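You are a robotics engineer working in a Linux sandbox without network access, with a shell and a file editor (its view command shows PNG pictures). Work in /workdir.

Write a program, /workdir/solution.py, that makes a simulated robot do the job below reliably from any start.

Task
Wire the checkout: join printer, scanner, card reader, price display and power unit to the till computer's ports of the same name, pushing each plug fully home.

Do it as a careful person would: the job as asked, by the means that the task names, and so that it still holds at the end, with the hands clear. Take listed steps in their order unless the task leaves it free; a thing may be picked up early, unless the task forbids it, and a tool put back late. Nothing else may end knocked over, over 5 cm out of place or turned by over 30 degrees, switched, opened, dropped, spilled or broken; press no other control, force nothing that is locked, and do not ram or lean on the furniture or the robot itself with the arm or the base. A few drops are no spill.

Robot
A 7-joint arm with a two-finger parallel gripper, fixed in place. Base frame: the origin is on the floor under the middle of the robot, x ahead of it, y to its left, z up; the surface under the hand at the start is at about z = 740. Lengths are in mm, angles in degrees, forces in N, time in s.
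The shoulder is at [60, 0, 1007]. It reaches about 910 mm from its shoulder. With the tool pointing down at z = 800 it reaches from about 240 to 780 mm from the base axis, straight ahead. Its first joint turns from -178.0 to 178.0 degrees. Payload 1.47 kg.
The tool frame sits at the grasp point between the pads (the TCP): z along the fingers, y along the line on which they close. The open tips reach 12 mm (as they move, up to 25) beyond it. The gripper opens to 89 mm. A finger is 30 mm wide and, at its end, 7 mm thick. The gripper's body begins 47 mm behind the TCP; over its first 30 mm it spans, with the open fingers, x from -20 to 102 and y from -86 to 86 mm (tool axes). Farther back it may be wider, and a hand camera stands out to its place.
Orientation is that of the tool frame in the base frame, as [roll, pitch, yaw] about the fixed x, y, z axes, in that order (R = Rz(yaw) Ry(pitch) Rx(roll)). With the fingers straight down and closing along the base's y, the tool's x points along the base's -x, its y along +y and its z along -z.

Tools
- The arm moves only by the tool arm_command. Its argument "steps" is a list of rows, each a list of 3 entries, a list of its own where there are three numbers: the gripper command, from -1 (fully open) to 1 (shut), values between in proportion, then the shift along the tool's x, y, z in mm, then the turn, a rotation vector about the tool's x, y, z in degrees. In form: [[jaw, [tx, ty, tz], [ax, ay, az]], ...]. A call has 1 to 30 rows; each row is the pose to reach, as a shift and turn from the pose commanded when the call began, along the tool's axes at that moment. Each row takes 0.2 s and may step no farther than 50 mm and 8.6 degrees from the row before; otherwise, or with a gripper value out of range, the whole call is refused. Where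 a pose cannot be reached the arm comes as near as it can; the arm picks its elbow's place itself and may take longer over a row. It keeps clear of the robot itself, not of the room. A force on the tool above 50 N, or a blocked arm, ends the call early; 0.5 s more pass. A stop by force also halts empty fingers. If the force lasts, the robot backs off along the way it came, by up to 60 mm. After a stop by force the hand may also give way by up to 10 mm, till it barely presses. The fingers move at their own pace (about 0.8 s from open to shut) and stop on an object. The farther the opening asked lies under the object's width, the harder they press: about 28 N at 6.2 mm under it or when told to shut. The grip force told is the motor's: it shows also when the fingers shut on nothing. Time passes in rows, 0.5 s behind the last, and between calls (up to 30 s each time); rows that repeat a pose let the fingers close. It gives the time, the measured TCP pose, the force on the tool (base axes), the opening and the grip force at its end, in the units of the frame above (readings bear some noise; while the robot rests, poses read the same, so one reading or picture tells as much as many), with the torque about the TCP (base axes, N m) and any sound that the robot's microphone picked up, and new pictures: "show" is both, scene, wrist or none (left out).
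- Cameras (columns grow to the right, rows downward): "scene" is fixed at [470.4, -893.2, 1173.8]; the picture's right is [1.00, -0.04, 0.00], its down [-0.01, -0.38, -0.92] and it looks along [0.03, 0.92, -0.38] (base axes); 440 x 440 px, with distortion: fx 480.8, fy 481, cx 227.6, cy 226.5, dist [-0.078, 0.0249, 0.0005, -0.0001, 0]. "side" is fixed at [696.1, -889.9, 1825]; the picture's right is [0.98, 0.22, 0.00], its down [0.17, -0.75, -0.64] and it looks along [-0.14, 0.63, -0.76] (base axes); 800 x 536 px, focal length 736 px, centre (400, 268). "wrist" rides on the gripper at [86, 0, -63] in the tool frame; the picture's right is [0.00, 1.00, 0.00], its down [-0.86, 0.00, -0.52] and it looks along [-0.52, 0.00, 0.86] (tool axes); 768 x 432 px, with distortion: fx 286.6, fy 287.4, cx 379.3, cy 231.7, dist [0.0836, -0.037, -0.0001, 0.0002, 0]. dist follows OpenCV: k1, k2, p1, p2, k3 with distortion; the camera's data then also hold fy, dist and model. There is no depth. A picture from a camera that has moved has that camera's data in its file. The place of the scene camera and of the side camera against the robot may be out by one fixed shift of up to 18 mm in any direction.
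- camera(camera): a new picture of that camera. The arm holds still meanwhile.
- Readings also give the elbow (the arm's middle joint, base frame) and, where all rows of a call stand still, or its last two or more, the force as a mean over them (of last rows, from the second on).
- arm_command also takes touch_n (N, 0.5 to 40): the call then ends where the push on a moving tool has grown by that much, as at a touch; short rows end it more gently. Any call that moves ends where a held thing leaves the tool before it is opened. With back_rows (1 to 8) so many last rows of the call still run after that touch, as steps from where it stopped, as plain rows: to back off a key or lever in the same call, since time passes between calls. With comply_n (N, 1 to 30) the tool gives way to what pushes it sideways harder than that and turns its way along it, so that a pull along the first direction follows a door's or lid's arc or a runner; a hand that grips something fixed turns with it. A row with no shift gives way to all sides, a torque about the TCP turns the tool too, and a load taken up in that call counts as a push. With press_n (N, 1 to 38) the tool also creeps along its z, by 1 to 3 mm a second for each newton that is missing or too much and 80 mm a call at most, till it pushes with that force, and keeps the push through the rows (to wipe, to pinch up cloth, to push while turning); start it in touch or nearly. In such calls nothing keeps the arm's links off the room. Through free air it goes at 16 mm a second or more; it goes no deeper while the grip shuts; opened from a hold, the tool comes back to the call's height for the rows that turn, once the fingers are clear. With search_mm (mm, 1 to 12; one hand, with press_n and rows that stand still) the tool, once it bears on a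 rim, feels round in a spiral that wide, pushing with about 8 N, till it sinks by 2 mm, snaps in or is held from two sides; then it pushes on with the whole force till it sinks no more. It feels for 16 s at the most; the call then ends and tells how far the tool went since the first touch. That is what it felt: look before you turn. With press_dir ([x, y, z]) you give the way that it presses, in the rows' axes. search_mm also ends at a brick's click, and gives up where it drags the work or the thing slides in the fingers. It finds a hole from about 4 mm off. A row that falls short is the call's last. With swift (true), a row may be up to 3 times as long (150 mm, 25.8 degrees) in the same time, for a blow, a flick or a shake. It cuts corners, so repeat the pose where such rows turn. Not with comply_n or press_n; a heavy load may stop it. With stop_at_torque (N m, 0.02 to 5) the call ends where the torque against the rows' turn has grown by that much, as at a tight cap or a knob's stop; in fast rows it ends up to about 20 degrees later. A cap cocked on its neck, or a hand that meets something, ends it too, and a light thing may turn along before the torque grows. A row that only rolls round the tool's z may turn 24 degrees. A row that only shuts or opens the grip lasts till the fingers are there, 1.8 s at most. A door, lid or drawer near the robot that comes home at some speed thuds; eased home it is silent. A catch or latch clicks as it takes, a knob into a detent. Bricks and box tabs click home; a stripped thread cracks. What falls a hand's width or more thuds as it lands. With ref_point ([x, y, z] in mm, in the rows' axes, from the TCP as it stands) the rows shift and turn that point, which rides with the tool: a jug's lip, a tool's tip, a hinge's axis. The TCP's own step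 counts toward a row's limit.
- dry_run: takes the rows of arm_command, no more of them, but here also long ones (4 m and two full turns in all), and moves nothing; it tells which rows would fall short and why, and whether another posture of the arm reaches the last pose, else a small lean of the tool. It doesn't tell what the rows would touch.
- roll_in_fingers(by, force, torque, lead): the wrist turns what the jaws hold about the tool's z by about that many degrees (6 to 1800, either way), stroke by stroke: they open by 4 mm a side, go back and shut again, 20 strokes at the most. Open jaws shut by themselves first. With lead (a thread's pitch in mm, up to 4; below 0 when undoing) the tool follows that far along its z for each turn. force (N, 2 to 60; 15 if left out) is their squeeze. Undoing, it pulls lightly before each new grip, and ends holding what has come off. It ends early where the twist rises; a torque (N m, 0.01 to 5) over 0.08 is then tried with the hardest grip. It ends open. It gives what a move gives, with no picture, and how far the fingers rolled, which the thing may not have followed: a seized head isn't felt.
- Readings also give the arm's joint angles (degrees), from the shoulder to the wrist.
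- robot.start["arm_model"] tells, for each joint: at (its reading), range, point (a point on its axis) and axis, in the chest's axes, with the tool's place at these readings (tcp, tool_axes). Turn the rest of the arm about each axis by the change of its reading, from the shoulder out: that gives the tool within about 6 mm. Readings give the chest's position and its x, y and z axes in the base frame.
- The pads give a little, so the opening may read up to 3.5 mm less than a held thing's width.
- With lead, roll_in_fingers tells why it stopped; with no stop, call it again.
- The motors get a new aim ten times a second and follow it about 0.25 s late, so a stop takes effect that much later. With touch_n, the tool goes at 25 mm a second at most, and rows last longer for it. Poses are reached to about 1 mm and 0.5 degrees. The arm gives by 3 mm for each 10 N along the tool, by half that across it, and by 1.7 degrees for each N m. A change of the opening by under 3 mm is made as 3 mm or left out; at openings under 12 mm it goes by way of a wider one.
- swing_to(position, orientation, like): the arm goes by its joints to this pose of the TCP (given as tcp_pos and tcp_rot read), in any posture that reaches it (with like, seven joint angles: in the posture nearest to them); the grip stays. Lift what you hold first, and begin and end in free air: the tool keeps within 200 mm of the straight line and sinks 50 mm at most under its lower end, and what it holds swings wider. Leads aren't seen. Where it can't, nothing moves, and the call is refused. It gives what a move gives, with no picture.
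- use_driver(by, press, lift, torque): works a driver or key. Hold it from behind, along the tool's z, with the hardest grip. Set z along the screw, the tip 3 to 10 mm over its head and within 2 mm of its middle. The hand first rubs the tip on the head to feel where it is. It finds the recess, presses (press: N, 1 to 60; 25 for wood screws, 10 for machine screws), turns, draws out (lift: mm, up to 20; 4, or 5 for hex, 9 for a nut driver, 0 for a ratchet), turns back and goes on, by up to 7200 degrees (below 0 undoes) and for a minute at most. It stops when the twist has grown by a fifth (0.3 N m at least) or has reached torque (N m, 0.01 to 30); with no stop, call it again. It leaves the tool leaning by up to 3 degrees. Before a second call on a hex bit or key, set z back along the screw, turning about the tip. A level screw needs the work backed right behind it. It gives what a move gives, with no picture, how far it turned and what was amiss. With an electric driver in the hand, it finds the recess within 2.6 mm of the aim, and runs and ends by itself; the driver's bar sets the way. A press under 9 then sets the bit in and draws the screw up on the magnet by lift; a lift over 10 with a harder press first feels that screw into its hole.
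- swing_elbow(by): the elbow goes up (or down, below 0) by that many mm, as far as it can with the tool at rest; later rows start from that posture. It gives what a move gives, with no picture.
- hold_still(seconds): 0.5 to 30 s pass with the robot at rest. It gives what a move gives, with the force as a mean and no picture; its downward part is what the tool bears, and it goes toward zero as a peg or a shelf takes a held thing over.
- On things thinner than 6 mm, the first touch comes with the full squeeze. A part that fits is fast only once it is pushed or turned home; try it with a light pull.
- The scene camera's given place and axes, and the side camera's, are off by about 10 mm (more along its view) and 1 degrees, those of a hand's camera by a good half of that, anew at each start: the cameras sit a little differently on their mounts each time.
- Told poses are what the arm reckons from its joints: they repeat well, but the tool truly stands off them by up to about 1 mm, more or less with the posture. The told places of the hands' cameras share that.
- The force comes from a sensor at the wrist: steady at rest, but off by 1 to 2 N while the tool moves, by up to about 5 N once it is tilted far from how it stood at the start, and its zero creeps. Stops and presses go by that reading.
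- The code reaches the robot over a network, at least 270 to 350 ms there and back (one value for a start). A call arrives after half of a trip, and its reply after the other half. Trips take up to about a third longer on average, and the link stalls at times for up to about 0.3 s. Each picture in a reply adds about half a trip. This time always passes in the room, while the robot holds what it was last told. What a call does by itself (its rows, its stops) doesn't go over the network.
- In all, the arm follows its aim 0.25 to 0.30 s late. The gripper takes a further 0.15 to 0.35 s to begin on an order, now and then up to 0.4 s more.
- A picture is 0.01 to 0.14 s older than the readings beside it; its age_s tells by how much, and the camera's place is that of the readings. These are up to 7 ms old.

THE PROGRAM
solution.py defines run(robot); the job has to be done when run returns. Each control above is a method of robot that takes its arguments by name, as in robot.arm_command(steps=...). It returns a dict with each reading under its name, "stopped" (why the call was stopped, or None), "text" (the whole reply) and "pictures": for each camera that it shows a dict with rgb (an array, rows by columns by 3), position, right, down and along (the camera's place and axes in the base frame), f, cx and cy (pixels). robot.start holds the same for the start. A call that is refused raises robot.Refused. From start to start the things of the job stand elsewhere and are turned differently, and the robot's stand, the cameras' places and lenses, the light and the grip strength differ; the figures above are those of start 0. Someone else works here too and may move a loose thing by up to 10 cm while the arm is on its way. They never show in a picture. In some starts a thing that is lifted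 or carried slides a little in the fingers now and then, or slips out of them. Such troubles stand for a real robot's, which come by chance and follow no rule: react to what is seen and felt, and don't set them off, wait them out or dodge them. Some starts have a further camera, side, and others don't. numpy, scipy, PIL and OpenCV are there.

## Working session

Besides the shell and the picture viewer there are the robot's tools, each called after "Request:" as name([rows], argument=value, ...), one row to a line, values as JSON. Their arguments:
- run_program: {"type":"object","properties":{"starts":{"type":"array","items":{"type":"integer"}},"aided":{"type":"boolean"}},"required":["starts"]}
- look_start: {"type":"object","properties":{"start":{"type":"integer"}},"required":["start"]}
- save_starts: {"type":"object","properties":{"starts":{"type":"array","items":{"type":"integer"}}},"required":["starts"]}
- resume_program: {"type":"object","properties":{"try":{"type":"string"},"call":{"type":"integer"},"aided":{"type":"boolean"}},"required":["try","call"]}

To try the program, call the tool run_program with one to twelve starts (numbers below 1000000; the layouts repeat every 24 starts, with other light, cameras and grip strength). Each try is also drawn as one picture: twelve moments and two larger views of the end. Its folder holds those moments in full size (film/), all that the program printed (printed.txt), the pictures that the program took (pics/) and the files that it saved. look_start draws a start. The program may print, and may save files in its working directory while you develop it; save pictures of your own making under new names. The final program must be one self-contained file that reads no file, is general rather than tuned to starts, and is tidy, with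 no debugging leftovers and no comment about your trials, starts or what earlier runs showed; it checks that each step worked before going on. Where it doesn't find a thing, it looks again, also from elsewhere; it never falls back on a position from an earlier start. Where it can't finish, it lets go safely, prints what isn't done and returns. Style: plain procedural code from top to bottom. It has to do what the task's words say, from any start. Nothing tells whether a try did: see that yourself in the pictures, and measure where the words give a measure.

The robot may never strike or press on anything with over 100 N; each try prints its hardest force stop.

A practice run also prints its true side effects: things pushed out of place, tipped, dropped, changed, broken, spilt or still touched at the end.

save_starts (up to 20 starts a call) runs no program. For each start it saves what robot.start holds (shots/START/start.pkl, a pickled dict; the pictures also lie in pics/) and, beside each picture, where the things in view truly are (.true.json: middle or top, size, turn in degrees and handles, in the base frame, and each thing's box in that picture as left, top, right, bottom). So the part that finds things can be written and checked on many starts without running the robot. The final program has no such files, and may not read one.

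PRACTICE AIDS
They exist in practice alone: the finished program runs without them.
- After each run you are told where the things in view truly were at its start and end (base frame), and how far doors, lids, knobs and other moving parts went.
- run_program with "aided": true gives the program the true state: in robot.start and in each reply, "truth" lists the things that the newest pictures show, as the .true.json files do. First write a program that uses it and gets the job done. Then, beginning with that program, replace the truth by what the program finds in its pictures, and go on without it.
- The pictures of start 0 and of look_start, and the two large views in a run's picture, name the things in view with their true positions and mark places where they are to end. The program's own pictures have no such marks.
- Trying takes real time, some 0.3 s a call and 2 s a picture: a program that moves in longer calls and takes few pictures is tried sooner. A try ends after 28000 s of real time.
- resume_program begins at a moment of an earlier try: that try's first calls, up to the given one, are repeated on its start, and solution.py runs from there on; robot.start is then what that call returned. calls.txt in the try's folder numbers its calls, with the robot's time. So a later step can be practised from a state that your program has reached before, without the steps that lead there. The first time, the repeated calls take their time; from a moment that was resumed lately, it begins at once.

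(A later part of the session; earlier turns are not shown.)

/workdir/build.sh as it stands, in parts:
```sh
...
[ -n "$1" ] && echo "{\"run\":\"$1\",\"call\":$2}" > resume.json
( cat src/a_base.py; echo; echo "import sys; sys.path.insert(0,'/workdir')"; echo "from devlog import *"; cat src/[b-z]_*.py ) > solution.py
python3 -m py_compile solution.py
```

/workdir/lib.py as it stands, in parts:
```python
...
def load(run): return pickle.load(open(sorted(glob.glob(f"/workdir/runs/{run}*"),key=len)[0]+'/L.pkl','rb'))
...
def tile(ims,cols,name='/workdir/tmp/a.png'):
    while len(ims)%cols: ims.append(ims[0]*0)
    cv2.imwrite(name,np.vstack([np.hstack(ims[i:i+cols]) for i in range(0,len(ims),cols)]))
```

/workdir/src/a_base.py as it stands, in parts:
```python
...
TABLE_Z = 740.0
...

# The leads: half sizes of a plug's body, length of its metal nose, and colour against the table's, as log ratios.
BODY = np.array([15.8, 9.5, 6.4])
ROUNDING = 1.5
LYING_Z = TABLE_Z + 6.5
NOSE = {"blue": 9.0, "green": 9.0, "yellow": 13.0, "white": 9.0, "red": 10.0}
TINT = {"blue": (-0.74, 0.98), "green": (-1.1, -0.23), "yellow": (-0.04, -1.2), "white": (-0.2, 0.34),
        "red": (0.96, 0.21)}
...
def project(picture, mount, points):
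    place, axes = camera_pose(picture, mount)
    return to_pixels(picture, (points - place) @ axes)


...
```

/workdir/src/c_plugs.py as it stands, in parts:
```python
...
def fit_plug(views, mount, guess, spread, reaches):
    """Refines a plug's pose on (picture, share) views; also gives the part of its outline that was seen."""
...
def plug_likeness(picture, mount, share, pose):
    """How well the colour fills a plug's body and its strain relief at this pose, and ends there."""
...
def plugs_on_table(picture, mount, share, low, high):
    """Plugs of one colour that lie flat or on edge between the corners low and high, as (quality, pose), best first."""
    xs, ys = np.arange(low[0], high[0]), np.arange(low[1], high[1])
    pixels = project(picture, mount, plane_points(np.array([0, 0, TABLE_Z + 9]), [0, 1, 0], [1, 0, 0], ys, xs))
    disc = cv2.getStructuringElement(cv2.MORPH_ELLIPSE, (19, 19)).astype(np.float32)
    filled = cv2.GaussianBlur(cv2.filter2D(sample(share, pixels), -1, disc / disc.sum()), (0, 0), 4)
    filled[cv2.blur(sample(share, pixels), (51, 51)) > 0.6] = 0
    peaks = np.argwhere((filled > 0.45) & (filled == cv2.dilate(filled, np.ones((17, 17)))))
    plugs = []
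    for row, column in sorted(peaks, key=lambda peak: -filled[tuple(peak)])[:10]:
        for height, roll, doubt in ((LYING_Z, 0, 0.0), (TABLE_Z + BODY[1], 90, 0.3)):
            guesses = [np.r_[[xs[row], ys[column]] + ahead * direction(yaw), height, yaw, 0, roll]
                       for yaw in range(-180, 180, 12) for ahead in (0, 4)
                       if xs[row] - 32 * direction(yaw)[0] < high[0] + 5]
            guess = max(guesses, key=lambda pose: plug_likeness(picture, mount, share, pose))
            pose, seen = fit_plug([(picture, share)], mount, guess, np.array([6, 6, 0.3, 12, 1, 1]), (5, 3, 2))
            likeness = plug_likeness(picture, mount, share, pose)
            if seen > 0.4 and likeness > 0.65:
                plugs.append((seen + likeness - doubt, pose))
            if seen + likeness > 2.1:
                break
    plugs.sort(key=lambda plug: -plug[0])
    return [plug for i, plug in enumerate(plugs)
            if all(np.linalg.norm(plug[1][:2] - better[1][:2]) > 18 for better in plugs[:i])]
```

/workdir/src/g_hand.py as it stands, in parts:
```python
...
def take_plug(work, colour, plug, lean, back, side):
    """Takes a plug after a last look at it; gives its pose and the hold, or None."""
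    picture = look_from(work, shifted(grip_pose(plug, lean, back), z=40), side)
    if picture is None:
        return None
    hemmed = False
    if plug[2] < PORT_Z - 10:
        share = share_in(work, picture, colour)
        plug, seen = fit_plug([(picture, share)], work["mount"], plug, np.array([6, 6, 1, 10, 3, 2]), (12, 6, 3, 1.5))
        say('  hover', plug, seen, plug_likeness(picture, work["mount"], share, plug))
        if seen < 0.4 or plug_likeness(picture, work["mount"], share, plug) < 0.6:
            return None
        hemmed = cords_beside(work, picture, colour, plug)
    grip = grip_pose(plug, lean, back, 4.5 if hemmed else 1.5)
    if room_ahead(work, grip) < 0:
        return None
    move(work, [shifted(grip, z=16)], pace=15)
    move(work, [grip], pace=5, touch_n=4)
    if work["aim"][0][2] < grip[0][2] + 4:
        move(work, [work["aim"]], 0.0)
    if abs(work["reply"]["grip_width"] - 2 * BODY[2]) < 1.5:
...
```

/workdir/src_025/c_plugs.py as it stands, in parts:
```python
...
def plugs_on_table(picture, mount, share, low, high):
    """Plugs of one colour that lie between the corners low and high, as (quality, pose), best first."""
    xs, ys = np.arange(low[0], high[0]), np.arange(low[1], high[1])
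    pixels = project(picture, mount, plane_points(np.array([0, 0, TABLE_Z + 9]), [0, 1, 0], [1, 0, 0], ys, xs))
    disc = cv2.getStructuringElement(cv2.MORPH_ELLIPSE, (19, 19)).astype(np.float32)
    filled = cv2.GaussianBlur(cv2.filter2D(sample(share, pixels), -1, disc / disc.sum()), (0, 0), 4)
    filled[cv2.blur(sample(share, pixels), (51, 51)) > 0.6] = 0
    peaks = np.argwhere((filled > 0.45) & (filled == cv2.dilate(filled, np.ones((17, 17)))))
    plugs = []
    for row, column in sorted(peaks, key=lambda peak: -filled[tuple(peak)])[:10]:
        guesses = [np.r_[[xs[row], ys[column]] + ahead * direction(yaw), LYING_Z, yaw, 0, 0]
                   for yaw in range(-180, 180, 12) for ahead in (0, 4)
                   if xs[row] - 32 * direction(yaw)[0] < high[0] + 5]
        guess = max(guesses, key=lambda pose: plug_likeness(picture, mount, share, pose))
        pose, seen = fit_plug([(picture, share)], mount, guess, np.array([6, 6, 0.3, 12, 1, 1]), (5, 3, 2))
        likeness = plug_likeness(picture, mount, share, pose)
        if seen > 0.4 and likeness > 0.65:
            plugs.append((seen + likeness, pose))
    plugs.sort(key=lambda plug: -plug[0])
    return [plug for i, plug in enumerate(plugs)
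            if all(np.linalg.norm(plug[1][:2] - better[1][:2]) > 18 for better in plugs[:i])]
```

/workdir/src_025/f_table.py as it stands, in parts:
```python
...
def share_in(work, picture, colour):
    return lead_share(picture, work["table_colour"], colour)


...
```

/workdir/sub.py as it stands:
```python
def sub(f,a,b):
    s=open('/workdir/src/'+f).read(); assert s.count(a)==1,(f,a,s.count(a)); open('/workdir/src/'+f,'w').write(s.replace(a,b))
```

```bash
cd /workdir; cat > t_edge2.py <<'E'
from lib import *
ims=[]
for run,k,c,xy in (('026_start130',7,'yellow',(591,142)),('026_start137',15,'red',(438,55)),('026_start138',9,'white',(394,-405)),('028_start129',9,'white',(485,-260))):
    n,work,leads=load(run)[2][k-1]
    best=None
    for pic,lo,hi in work['views']:
        p=project(pic,work['mount'],np.r_[xy,748.0])
        if 20<p[0]<748 and 20<p[1]<412:
            d=np.hypot(p[0]-380,p[1]-230)
            if best is None or d<best[0]: best=d,pic,p
    _,pic,p=best
    im=cv2.getRectSubPix(pic['rgb'],(80,80),tuple(map(float,p)))
    ims.append(cv2.resize(im,None,fx=4,fy=4,interpolation=cv2.INTER_CUBIC)[...,::-1])
tile(ims,4)
E
python3 t_edge2.py; grep -c "lay flat" runs/026_start13[078]/printed.txt; cat src/d_motion.py src/e_survey.py
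```

```text
runs/026_start130/printed.txt:0
runs/026_start137/printed.txt:0
runs/026_start138/printed.txt:0


# ---- Moving the arm


def arm_pose(start, angles):
    """Tool place, tool axes and Jacobian at these joint angles."""
    model, chest = start["arm_model"], np.array(start["chest position"])
    rotation, shift, axes, points = np.eye(3), chest, [], []
    for axis, point, change in zip(np.array(model["axis"]), np.array(model["point"]), angles - model["at"]):
        axes.append(rotation @ axis)
        points.append(rotation @ point + shift)
        joint = cv2.Rodrigues(axis * np.radians(change))[0]
        shift = shift + rotation @ (point - joint @ point)
        rotation = rotation @ joint
    place = rotation @ model["tcp"] + shift
    jacobian = np.vstack([np.cross(axes, place - np.array(points)).T, 300 * np.transpose(axes)])
    return place, rotation @ np.transpose(model["tool_axes"]), jacobian


def joint_angles(start, pose, side):
    """Joint angles for a tool pose with the elbow to the left (side 1) or right (-1), or None."""
    angles = ELBOW_ASIDE * [side, 1, side, 1, side, 1, side]
    angles[0] += yaw_of(pose[0])
    low, high = (np.array(start["arm_model"]["range"]) + [7, -7]).T
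    low[3], low[5], high[1], high[3] = 42, 15, 100, 170
    for _ in range(80):
        place, axes, jacobian = arm_pose(start, angles)
        error = np.r_[pose[0] - place, 300 * Rotation.from_matrix(pose[1] @ axes.T).as_rotvec()]
        if np.linalg.norm(error) < 0.5:
            return angles
        error *= min(1, 40 / np.linalg.norm(error))
        for _ in range(2):
            change = np.degrees(jacobian.T @ np.linalg.solve(jacobian @ jacobian.T + 100 * np.eye(6), error))
            jacobian = jacobian * ~((angles + change < low) | (angles + change > high))
        angles = np.clip(angles + change, low, high)
    return None


def heading(axes, side):
    """The hand's yaw, counted round the way that the wrist can turn with the elbow on this side."""
    return nearest_turn(yaw_of(-axes[:, 0]), 90 * side)


def side_for(work, poses, yaws=()):
    """The elbow side from which all these poses are reached with least strain on the wrist, or None."""
    def strain(side):
        turns = [side * (heading(axes, side) - yaw_of(place)) for place, axes in poses]
        return max(0, -min(turns), max(turns) - 200) - 8 * (side == work["side"])

    for side in sorted((1, -1), key=strain):
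        if (all(-65 < side * yaw < 245 for yaw in yaws)
                and all(joint_angles(work["robot"].start, pose, side) is not None for pose in poses)):
            return side
    return None


def room_ahead(work, pose):
    """How far the hand stays from the fronts of the devices."""
    return work["face_x"] - pose[0][0] - (HAND @ pose[1][0]).max()


def room_aside(work, pose):
    """How far hand and wrist stay within the free stretch beside the last device."""
    return work["ports"][-1]["place"][1] + FREE_BESIDE - pose[0][1] - (np.vstack([HAND, WRIST]) @ pose[1][1]).max()


def note_reply(work, reply):
    work["reply"] = reply
    work["heard"] += str(reply.get("heard") or "")
    return reply


def move(work, poses, opening=None, pace=45.0, pause=0, **options):
    """Goes through the poses in straight lines, at most pace mm a row; gives the last reply."""
    if opening is not None:
        work["opening"] = opening
    jaw = 1 - 2 * work["opening"] / OPEN_MM
    path = [work["aim"]]
    for place, axes in poses:
        from_place, from_axes = path[-1]
        twist = Rotation.from_matrix(from_axes.T @ axes).as_rotvec()
        count = int(max(1, np.ceil(np.linalg.norm(place - from_place) / pace - 1e-6),
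                        np.ceil(np.degrees(np.linalg.norm(twist)) / 6)))
        path += [(from_place + (place - from_place) * part, from_axes @ cv2.Rodrigues(twist * part)[0])
                 for part in np.arange(1, count + 1) / count]
    path = path[1:] + path[-1:] * pause
    show = options.pop("show", None)
    while path:
        rows, path = path[:30], path[30:]
        place, axes = work["aim"]
        steps = [[jaw, (axes.T @ (to_place - place)).tolist(),
                  Rotation.from_matrix(axes.T @ to_axes).as_rotvec(degrees=True).tolist()]
                 for to_place, to_axes in rows]
        shown = {"show": show} if show and not path else {}
        reply = note_reply(work, work["robot"].arm_command(steps=steps, **options, **shown))
        work["aim"] = rows[-1]
        if reply["stopped"] or "press_n" in options or not is_at(work, work["aim"], 20.0, 6.0):
            work["aim"] = tool_pose(reply)
            break
        if not path and np.linalg.norm(reply["contact_force"]) < 2 and not is_at(work, work["aim"], 2.0, 1.0):
            work["aim"] = tool_pose(reply)
    return reply


def settle(work, pose):
    """Takes out what the arm missed of a pose in free air."""
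    for _ in range(2):
        if not is_at(work, pose, 0.7, 0.6):
            work["aim"] = tool_pose(work["reply"])
            move(work, [pose], pace=10)


def shifted(pose, x=0.0, y=0.0, z=0.0):
    return pose[0] + [x, y, z], pose[1]


def is_at(work, pose, millimetres=6.0, degrees=3.0):
    place, axes = tool_pose(work["reply"])
    return (np.linalg.norm(place - pose[0]) < millimetres
            and Rotation.from_matrix(axes.T @ pose[1]).magnitude() < np.radians(degrees))


def raised(pose, height):
    return shifted(pose, z=max(0.0, height - pose[0][2]))


def swing(work, pose, side):
    """Goes by the joints to a pose high above the table, with the elbow on this side; tells whether it got there."""
    place, axes = work["aim"]
    if place[2] < 940 or place[0] > 520:
        clear = np.array([np.clip(place[0], 380, 500), place[1], max(place[2], 960)])
        move(work, [raised(work["aim"], SAFE_Z), (clear, axes)], READY_MM)
    angles = joint_angles(work["robot"].start, pose, side)
    if angles is None or work["aim"][0][2] < SAFE_Z + 30:
        return False
    orientation = Rotation.from_matrix(pose[1]).as_euler("xyz", degrees=True).tolist()
    try:
        reply = work["robot"].swing_to(position=pose[0].tolist(), orientation=orientation, like=angles.tolist())
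    except work["robot"].Refused:
        say('  swing refused')
        return False
    note_reply(work, reply)
    work["aim"], work["side"] = pose if is_at(work, pose, 2.0, 1.0) else tool_pose(reply), side
    return is_at(work, pose)


def change_side(work, side, near_y):
    """Swings up to a pose over the table with the elbow on this side; tells whether it got there."""
    y = np.clip(near_y, -250, 250)
    return swing(work, (np.array([450, y, 980.0]), hand_axes(np.degrees(np.arctan2(y, 450)) + 20 * side, 5)), side)


def travel(work, pose, side=None, **options):
    """Takes the empty hand to a pose by way of free air; tells whether it got there."""
    side = side or side_for(work, [pose])
    for again in (False, True):
        if side is None or (again or side != work["side"]) and not change_side(work, side, pose[0][1]):
            return False
        height = min(SAFE_Z, max(work["aim"][0][2], pose[0][2]) + 0.2 * np.linalg.norm((work["aim"][0] - pose[0])[:2]))
        corners = [raised(work["aim"], height), raised(pose, height), pose]
        yaws = [heading(axes, side) for _, axes in corners[:2]]
        if np.ptp(yaws) > 120:
            corners.insert(1, ((corners[0][0] + corners[1][0]) / 2, hand_axes(np.mean(yaws), 5)))
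        move(work, [corner for corner, before in zip(corners, [work["aim"]] + corners)
                    if corner is pose or np.linalg.norm(corner[0] - before[0]) > 1], READY_MM, **options)
        if is_at(work, pose):
            return True
    return False


def view_pose(work, target, yaw, lean, distance, clearance=25.0):
    """Tool pose from which the hand camera looks at target, with the hand clear of the devices."""
    axes = hand_axes(yaw, lean)
    sight = axes @ turn("y", -33) @ [0, 0, 1]
    place = target - distance * sight - axes @ work["camera_in_hand"]
    while room_ahead(work, (place, axes)) < clearance:
        place = place - 5 * axes @ turn("y", -45) @ [0, 0, 1] * [1, 1, 0] - [2, 0, 0]
    return place, axes


def hand_picture(work):
    """The hand camera's picture from where the arm stands."""
    return (work["reply"].get("pictures") or work["robot"].camera(camera="wrist")["pictures"])["wrist"]


def look_from(work, pose, side=None):
    """The hand camera's picture from this pose, or None if the arm doesn't get there."""
    return hand_picture(work) if travel(work, pose, side, show="wrist") else None


# ---- Finding the ports


def behind_fingers(pixel):
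    return pixel[1] > 255 and abs(pixel[0] - 380) < 95 + 0.5 * (pixel[1] - 255)


def adjust(sightings, mount, places):
    """Fits the hand camera's seat and the ports' places to (picture, port number, pixel) sightings."""
    by_picture = {}
    for picture, number, pixel in sightings:
        by_picture.setdefault(id(picture), (picture, [], []))[1].append(number)
        by_picture[id(picture)][2].append(pixel)

    def cost(unknown):
        seat, ports = unknown[:6], unknown[6:].reshape(-1, 3)
        misses = [(project(picture, seat, ports[numbers]) - pixels).ravel()
                  for picture, numbers, pixels in by_picture.values()]
        level = (ports - [ports[:, 0].mean(), 0, PORT_Z])[:, [0, 2]].ravel()
        return np.concatenate(misses + [level, seat / 30, (ports - places).ravel() / 100])

    result = least_squares(cost, np.r_[mount, places.ravel()], loss="soft_l1", f_scale=0.5)
    return result.x[:6], result.x[6:].reshape(-1, 3), np.median(np.abs(result.fun[:2 * len(sightings)]))


def port_pictures(work, aside):
    """Pictures of the row of devices from many directions."""
    pictures = []
    for side in (work["side"], -work["side"]):
        picture = look_from(work, (np.array([540, -side * (170 + aside), 900.0]), hand_axes(0, 20)), side)
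        ports = find_port_row(picture, work["mount"]) if picture else []
        row = np.array([place for place, colour in ports if colour != "white"])
        if len(row) < 3:
            continue
        work["face_x"] = np.median(row[:, 0])
        pictures.append(picture)
        outer, inner = -side * np.max(-side * row[:, 1]), -side * (110 + aside)
        for y, yaw, lean, distance in ((outer + side * 70, -15, 25, 190), (outer, 15, 10, 220), (inner, -10, 0, 240),
                                       (inner, 50, 0, 240), (inner, 50, 28, 200), (inner, -10, 30, 190),
                                       (side * 30, 12, 20, 190)):
            pose = view_pose(work, np.array([work["face_x"], y, PORT_Z + 25]), side * yaw, lean, distance, 40)
            picture = None if joint_angles(work["robot"].start, pose, side) is None else look_from(work, pose, side)
            pictures += [picture] if picture else []
    return pictures


def agreed_ports(pictures, mount, face_x):
    """For each colour, the two places where most pictures show a port: their colours, places and sightings."""
    rows = [(picture, *port) for picture in pictures for port in find_port_row(picture, mount)]
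    colours, places, sightings = [], [], []
    for colour in ORDER:
        spots = [(picture, place) for picture, place, name in rows if name == colour and abs(place[0] - face_x) < 45]
        for _ in range(2):
            groups = [[spot for spot in spots if abs(spot[1][1] - place[1]) < 25] for _, place in spots]
            group = max(groups, key=len, default=[])
            if len(group) >= 2:
                sightings += [(picture, len(places), project(picture, mount, place)) for picture, place in group]
                colours.append(colour)
                places.append(np.median([place for _, place in group], 0))
                spots = [spot for spot in spots if abs(spot[1][1] - places[-1][1]) > 70]
    return colours, np.array(places), sightings


def locate_ports(work, pictures):
    """Fits the two ports of each colour and the hand camera's seat to the pictures; tells whether all of it agrees."""
    mount = np.zeros(6)
    for _ in range(2):
        colours, places, sightings = agreed_ports(pictures, mount, work["face_x"])
        if len(places) < 6:
            return False
        mount, places, error = adjust(sightings, mount, places)
    for reach in (4, 2.5):
        sightings = []
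        for picture in pictures:
            eye = camera_pose(picture, mount)[0]
            for number, (colour, place) in enumerate(zip(colours, places)):
                if np.linalg.norm(place - eye) < 380 and not behind_fingers(project(picture, mount, place)):
                    pixel = port_pixel(picture, mount, colour, place, reach)
                    sightings += [] if pixel is None else [(picture, number, pixel)]
        mount, places, error = adjust(sightings, mount, places)
    counts = np.bincount([number for _, number, _ in sightings], minlength=2 * len(ORDER))
    say('survey', counts, error)
    if error > 1.0 or counts.min() == 0:
        return False
    work["mount"], work["face_x"] = mount, places[:, 0].min()
    work["ports"] = [{"colour": colours[i], "place": places[i], "done": False, "gap": None}
                     for i in np.argsort(places[:, 1])]
    return True


def find_ports(work):
    """Looks along the row of devices, from other places if need be, till all ports are found."""
    change_side(work, work["side"], work["aim"][0][1])
    pictures = []
    for aside in (0, 90, -70):
        pictures += port_pictures(work, aside)
        if locate_ports(work, pictures):
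            return True
    return False


def begin(robot):
    place, axes = tool_pose(robot.start)
    return {"robot": robot, "reply": robot.start, "aim": (place, axes), "opening": READY_MM, "heard": "",
            "side": 1 if robot.start["joint angles"][6] > 0 else -1,
            "mount": np.zeros(6), "face_x": np.inf, "ports": [],
            "camera_in_hand": axes.T @ (robot.start["pictures"]["wrist"]["position"] - place)}
```

View /workdir/tmp/a.png

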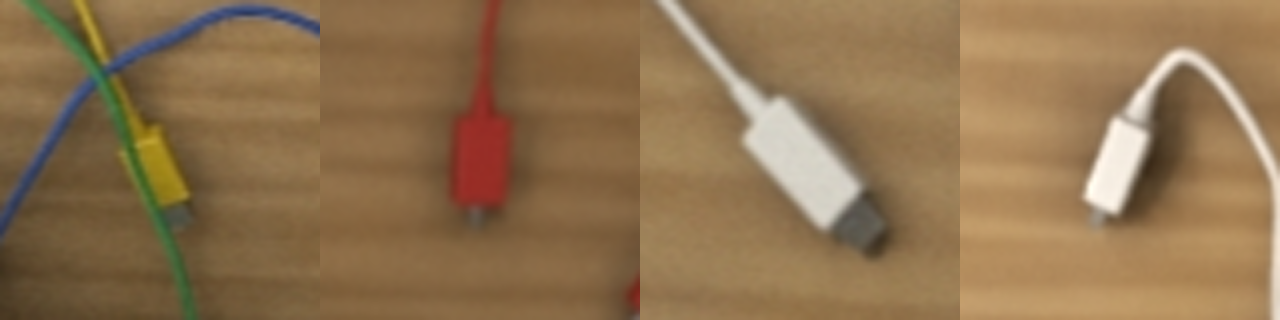

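```bash
cd /workdir; python3 - <<'E'
from sub import sub
sub('a_base.py','''# The leads: half sizes of a plug's body, length of its metal nose, and colour against the table's, as log ratios.
''','''# The leads: half sizes of a plug's body, length of its metal nose, and colour against the table's, as log ratios.
# A loose plug lies flat or stands on its edge: each posture is a height, a roll and how much it is doubted.
''')
sub('a_base.py','''LYING_Z = TABLE_Z + 6.5
''','''LYING_Z = TABLE_Z + 6.5
POSTURES = ((LYING_Z, 0, 0.0), (TABLE_Z + BODY[1], 90, 0.3))
''')
sub('c_plugs.py','''    """Plugs of one colour that lie flat or on edge between the corners low and high, as (quality, pose), best first."""''','''    """Plugs of one colour that lie between the corners low and high, as (quality, pose), best first."""''')
sub('c_plugs.py','''in ((LYING_Z, 0, 0.0), (TABLE_Z + BODY[1], 90, 0.3)):''','''in POSTURES:''')
open('src/c_plugs.py','a').write('''

def plug_close_up(picture, mount, share, plug):
    """A loose plug's pose as a picture from close by shows it, or None if it is not there."""
    fits = []
    for height, roll, doubt in POSTURES:
        guess = np.r_[plug[:2], height, plug[3], 0, roll]
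        pose, seen = fit_plug([(picture, share)], mount, guess, np.array([6, 6, 1, 10, 3, 2]), (12, 6, 3, 1.5))
        likeness = plug_likeness(picture, mount, share, pose)
        say('  hover', pose, seen, likeness)
        if seen > 0.4 and likeness > 0.6:
            fits.append((seen + likeness - doubt, pose))
    return max(fits, key=lambda fit: fit[0], default=(0, None))[1]
''')
sub('g_hand.py','''        share = share_in(work, picture, colour)
        plug, seen = fit_plug([(picture, share)], work["mount"], plug, np.array([6, 6, 1, 10, 3, 2]), (12, 6, 3, 1.5))
        say('  hover', plug, seen, plug_likeness(picture, work["mount"], share, plug))
        if seen < 0.4 or plug_likeness(picture, work["mount"], share, plug) < 0.6:
            return None
''','''        plug = plug_close_up(picture, work["mount"], share_in(work, picture, colour), plug)
        if plug is None:
            return None
''')
E
./build.sh; cat brief.sh; cat src/h_cords.py
```

```text
#!/bin/bash
/workdir/sum.sh "$@" | sed 's/survey \[[0-9 ]*\] //g; s/end calls.*//; s/ [bgywr]>[-0-9]*//g; s/\(\[[0-9]*\] \)*\(\[[0-9]*\] [a-z#]\)/\2/g; s/\(\[[0-9]*\] \)*\(\[[0-9]*\]\) $/..\2/' | tr '\n' ' ' | sed 's/## /\n/g' | cut -c1-${W:-420}


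# ---- Handling a cord


def cord_grip(work, leads, colour, wanted):
    """Place and direction of the cord where it is most wanted and the fingers have room."""
    cord = leads[colour]["cord"]
    bulky = [points for lead in leads.values() for points in plug_points(lead)]
    merit = wanted + 1.5 * np.minimum(distance_to(clutter(work, leads, colour), cord), 32)
    merit += 4 * np.minimum(distance_to(bulky, cord), 42) + 4 * np.minimum(distance_to(work["missed"], cord), 20)
    merit += 3 * np.minimum(np.linalg.norm(cord, axis=1), 320) + 3 * np.minimum(work["face_x"] - cord[:, 0], 110)
    merit += 3 * np.minimum(work["ports"][-1]["place"][1] + FREE_BESIDE - cord[:, 1], 100)
    place, way = line_through(cord[np.linalg.norm(cord - cord[np.argmax(merit)], axis=1) < 14])
    return np.r_[place, TABLE_Z + FINGER_TIP + 0.3], yaw_of(way)


def cord_poses(work, path):
    """Tool poses and elbow side for a path of (x, y, z, yaw) along which a pinched cord is drawn, or None."""
    wrist = path[:, 3] - yaw_of(path)
    for side in (work["side"], -work["side"]):
        flip = (100 * side - (wrist.min() + wrist.max()) / 2 + 90) // 180 * 180
        if np.abs(side * (wrist + flip) - 100).max() > 114 or np.abs(side * (path[:, 3] + flip) - 90).max() > 155:
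            continue
        poses = [(row[:3], hand_axes(row[3] + flip, 0)) for row in path]
        if (all(room_ahead(work, pose) > 10 and room_aside(work, pose) > 0 for pose in poses)
                and all(joint_angles(work["robot"].start, pose, side) is not None for pose in poses[::-3] + poses[:1])):
            return poses, side
    return None


def drag_cord(work, colour, poses, side):
    """Pinches a cord at the first pose, draws it through the others and lays it down."""
    grip = poses[0]
    picture = look_from(work, shifted(grip, z=45), side)
    near = covered_points(work, picture, grip[0][:2] - 12, grip[0][:2] + 13)[colour] if picture else []
    if len(near) < 8:
        say('  cord gone')
        work["missed"].append(grip[0][:2])
        return
    grip = shifted(grip, *(near.mean(0) - grip[0][:2]))
    move(work, [shifted(grip, z=14)], 20.0, pace=15)
    move(work, [grip], pace=5, touch_n=4)
    short = work["aim"][0][2] - grip[0][2]
    held = short < 7 and 1.5 < move(work, [shifted(work["aim"], z=-min(short, 1.5))], 0.0)["grip_width"] < 6
    say('  cord', held, work["reply"]["grip_width"])
    if held:
        move(work, [shifted(grip, z=10)] + poses[1:], pace=18, touch_n=SNAG_N)
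        above = work["aim"][0][2] - grip[0][2]
        if above > 20 and work["reply"]["grip_width"] > 1.5:
            move(work, [shifted(work["aim"], z=15 - above)], pace=10, touch_n=4)
    else:
        work["missed"].append(grip[0][:2])
    move(work, [work["aim"]], 20.0)
    move(work, [shifted(work["aim"], z=45)])


def trailing(hand, plugs):
    """Where a lead's plugs are drawn when its raised bend goes along each of these paths."""
    tracks = [np.broadcast_to(plugs, hand[:, 0].shape)]
    for place in hand.transpose(1, 0, 2)[1:]:
        apart = tracks[-1] - place
        tracks.append(place + apart * np.minimum(1, TRAIL / np.linalg.norm(apart, axis=1, keepdims=True)))
    return np.stack(tracks, 1)


def lead_points(bends, yaws, shape):
    """Points of a shape that is given along and across a lead, for leads with these bends and headings."""
    along, across = direction(yaws)[..., None, :], direction(yaws + 90)[..., None, :]
    return bends[..., None, :] + shape[:, :1] * along + shape[:, 1:] * across


def nearness(groups, points, reach):
    """For each row of points: 1 where it touches one of the groups, down to 0 at reach from them."""
    return np.clip(1 - distance_to(groups, points).reshape(len(points), -1).min(1) / reach, 0, 1) ** 2


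def parking_bounds(work):
    """The stretch of the table, from right to left, in which a lead may be laid down."""
    return work["ports"][0]["place"][1] - 70, work["ports"][-1]["place"][1] + FREE_BESIDE - 80


def possible_drags(work, bend, yaw):
    """Ways to draw a lead off: paths of the hand and of the plugs, the lead's headings, and where its bend ends."""
    start = bend[:2] + (LEAD_REACH - TRAIL) * direction(yaw)
    goals = np.array([(x, y) for x in np.arange(270, 560, 20.0) for y in np.arange(*parking_bounds(work), 20.0)])
    vias = np.vstack([(start + goals) / 2, goals + [70, 0], goals + [140, 0]])
    legs = np.linspace(start, vias, 13), np.linspace(vias, np.tile(goals, (3, 1)), 7)[1:]
    hand = np.concatenate(legs).transpose(1, 0, 2)
    tracks = trailing(hand, start + TRAIL * direction(yaw))
    yaws = np.unwrap(yaw_of(tracks - hand), period=360)
    return hand, tracks, yaws, tracks[:, -1] - LEAD_REACH * direction(yaws[:, -1])


def drag_costs(work, leads, colour, target, hand, tracks, yaws, bends):
    """How bad each way to draw a lead off is, by what it brushes, what it then blocks and how hard it is to reach."""
    lying = lead_points(bends, yaws[:, -1], LEAD_SHAPE)
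    noses = lead_points(tracks, yaws, np.array([(0, -46), (0, 46), (22, -46), (22, 46)]))
    others = clutter(work, leads, colour)
    loose = [leads[other]["cord"] for other in ORDER if other != colour and open_ports(work, other)]
    bulky = [work["things"]] + [points for other in ORDER if other != colour for points in plug_points(leads[other])]
    cost = 8 * nearness(loose + bulky, lying, 50) + 3 * nearness(others, noses[:, -1], 45)
    brushed = 0.02 * (distance_to(bulky, noses[:, 1:]) < 24) + 0.004 * (distance_to(others, noses[:, 1:]) < 14)
    cost += (brushed * np.linalg.norm(np.diff(tracks, axis=1), axis=2)[..., None]).sum((1, 2))
    for other in ORDER[:ORDER.index(colour)]:
        if open_ports(work, other):
            cost += (8 if other == target else 4) * nearness([final_loop(work, other)], lying, 42)
            cost += (4 if other == target else 1) * nearness([dragged_points(work, leads, other)], lying, 70)
    home = np.mean([seat_of(port, 100)[:2] for port in ports_of(work, colour)], 0)
    cost += 0.002 * np.linalg.norm(np.diff(hand, axis=1), axis=2).sum(1)
    cost += 0.001 * np.linalg.norm(tracks[:, -1] - home, axis=1)
    cost += 0.005 * np.abs(yaws[:, -1]) + 0.01 * np.maximum(np.abs(np.diff(yaws)).max(1) - 10, 0)
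    right, left = parking_bounds(work)
    radii = np.linalg.norm(noses[:, -1, :2], axis=2)
    for excess in (400 - radii.min(1), radii.max(1) - 740, TABLE_EDGE_X + 20 - lying[..., 0].min(1),
                   right - lying[..., 1].min(1), lying[..., 1].max(1) - left,
                   TRAIL - 20 - np.linalg.norm(tracks - hand, axis=2).min(1),
                   noses[:, 5:, :, 0].max((1, 2)) - max(work["face_x"] - 60, noses[0, 0, :, 0].max())):
        cost += 0.05 * np.maximum(excess, 0)
    return cost + 100 * ((np.linalg.norm(bends, axis=1) < 290) | (bends[:, 1] > left - 5))


def move_lead(work, leads, colour, target):
    """Raises a loose lead by its bend, draws it clear of the others and of the target lead's way, and lays it down."""
    cord, plugs = leads[colour]["cord"], leads[colour]["plugs"]
    ends = np.array([plug[:2] for plug in plugs]) if len(plugs) == 2 else cord[[np.argmax(cord[:, 0])]]
    bend, cord_yaw = cord_grip(work, leads, colour, distance_to([ends], cord))
    yaw = yaw_of(ends.mean(0) - bend[:2])
    hand, tracks, yaws, bends = possible_drags(work, bend, yaw)
    cost = drag_costs(work, leads, colour, target, hand, tracks, yaws, bends)
    angles = np.array([0, 0.18, 0.44, 0.71]) * np.arcsin(LIFT / LEAD_REACH)
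    arc = LEAD_REACH * np.c_[1 - np.cos(angles), np.sin(angles)]
    for best in np.argsort(cost)[:500]:
        turned, laid = cord_yaw + yaws[best] - yaws[best, 0], direction(yaws[best, -1])
        path = [(*bend[:2] + ahead * direction(yaw), bend[2] + up, cord_yaw) for ahead, up in arc]
        path += [(*place, bend[2] + LIFT, angle) for place, angle in zip(hand[best, ::2], turned[::2])]
        path += [(*bends[best] + ahead * laid, bend[2] + up + 3, turned[-1]) for ahead, up in arc[::-1]]
        plan = cord_poses(work, np.array(path))
        if plan:
            say('park', colour, target, bend[:2], bends[best], yaws[best, -1], plan[1], cost[best], cost.min())
            note_plan(lead_points(bends, yaws[:, -1], LEAD_SHAPE)[best], lead_points(tracks, yaws, np.array([(0, -46), (0, 46), (22, -46), (22, 46)]))[best])
            drag_cord(work, colour, *plan)
            return
    say('park', colour, 'no way')
    work["missed"].append(bend[:2])


def tug_end(work, leads, colour, plug):
    """Draws a plug that can't be taken where it lies to a clearer place, by the cord behind it."""
    cord, seen = leads[colour]["cord"], [other[:2] for other in leads[colour]["plugs"]]
    if len(cord) < 20:
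        return
    plugged = [port["place"][:2] for port in ports_of(work, colour) if port["done"]]
    if plug is None:
        bulk = np.array([len(near) for near in cKDTree(cord).query_ball_point(cord, 12)], float)
        plug = cord[np.argmax(bulk * (distance_to(plugged + seen, cord) > 35))]
    behind = np.abs(walk_cord(cord, plug[:2])[0] - 80)
    grip, yaw = cord_grip(work, leads, colour, -behind - 10 * np.maximum(behind - 50, 0))
    shifts = np.vstack([length * direction(np.arange(0, 360, 20)) for length in (55, 85)])
    places, trail = grip[:2] + shifts, direction(yaw_of(grip[:2] - plug[:2]))
    others = clutter(work, leads, colour) + [other for other in seen if np.linalg.norm(other - plug[:2]) > 1]
    cost = 0.2 * shifts[:, 0] - 0.3 * shifts @ trail - np.minimum(distance_to(others, plug[:2] + shifts), 45)
    cost += 5 * np.maximum(0, 350 - places[:, 0]) + 5 * np.maximum(0, work["ports"][0]["place"][1] - 40 - places[:, 1])
    for port in plugged:
        cost += 5 * np.maximum(0, np.linalg.norm(places - port, axis=1) - 270)
    for shift in shifts[np.argsort(cost)[:12]]:
        path = [(*grip + [*part * shift, up], yaw) for part, up in ((0, 0), (0.2, 60), (0.7, 55), (1, 3))]
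        plan = cord_poses(work, np.array(path))
        if plan:
            say('tug', colour, plug[:2], grip, shift)
            drag_cord(work, colour, *plan)
            return
    work["missed"].append(grip[:2])


def wound_ends(work, leads):
    """Where two loose cords each lie on the other: (colour, other colour, plug, crossing near it, far crossing)."""
    loose = [colour for colour in ORDER if len(open_ports(work, colour)) == 2]
    ends = []
    for colour in loose:
        for other, near in leads[colour]["over"]:
            plug = min(leads[colour]["plugs"], key=lambda plug: np.linalg.norm(plug[:2] - near), default=None)
            if other in loose and plug is not None:
                ends += [(colour, other, plug, near, far) for below, far in leads[other]["over"]
                         if below == colour and np.linalg.norm(plug[:2] - near) < np.linalg.norm(plug[:2] - far)]
    return sorted(ends, key=lambda end: np.linalg.norm(end[2][:2] - end[3]))


def unwind(work, leads, colour, other, plug, near, far):
    """Lifts the end of a lead that is wound round another back over that one's cord."""
    cord, reach = leads[other]["cord"], np.linalg.norm(plug[:2] - far)
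    offsets, outward = cord - near, plug[:2] - near
    beyond = offsets[(np.linalg.norm(offsets, axis=1) < 60) & (offsets @ outward > 0)].sum(0)
    turns = np.sign(nearest_turn(yaw_of(beyond) - yaw_of(outward), 0)) * np.arange(15, 100, 3.0)
    yaws = nearest_turn(yaw_of(plug[:2] - far), plug[3]) + turns
    lines = far + direction(yaws)[:, None] * np.linspace(0.4, 0.97, 15)[:, None] * reach
    merit = np.minimum(distance_to(clutter(work, leads, colour), lines[:, -1]), 35) - 0.2 * np.abs(turns)
    merit += 2 * np.minimum(distance_to([cord], lines).min(1), 12)
    merit -= np.maximum(lines[:, -1, 0] - work["face_x"] + 50, 0)
    best = np.argmax(merit)
    middle = np.r_[lines[best, -1], LYING_Z]
    plan = plan_grip(work, plug, middle, yaws[best])
    say('unwind', colour, other, plug[:4], middle, yaws[best], plan)
    taken = take_plug(work, colour, plug, *plan) if plan else None
    if taken:
        plug, hold = taken
        move(work, carry_path(work, hold, plug, middle, yaws[best]), pace=15, touch_n=SNAG_N)
        put_down(work, hold, middle, yaws[best])
```

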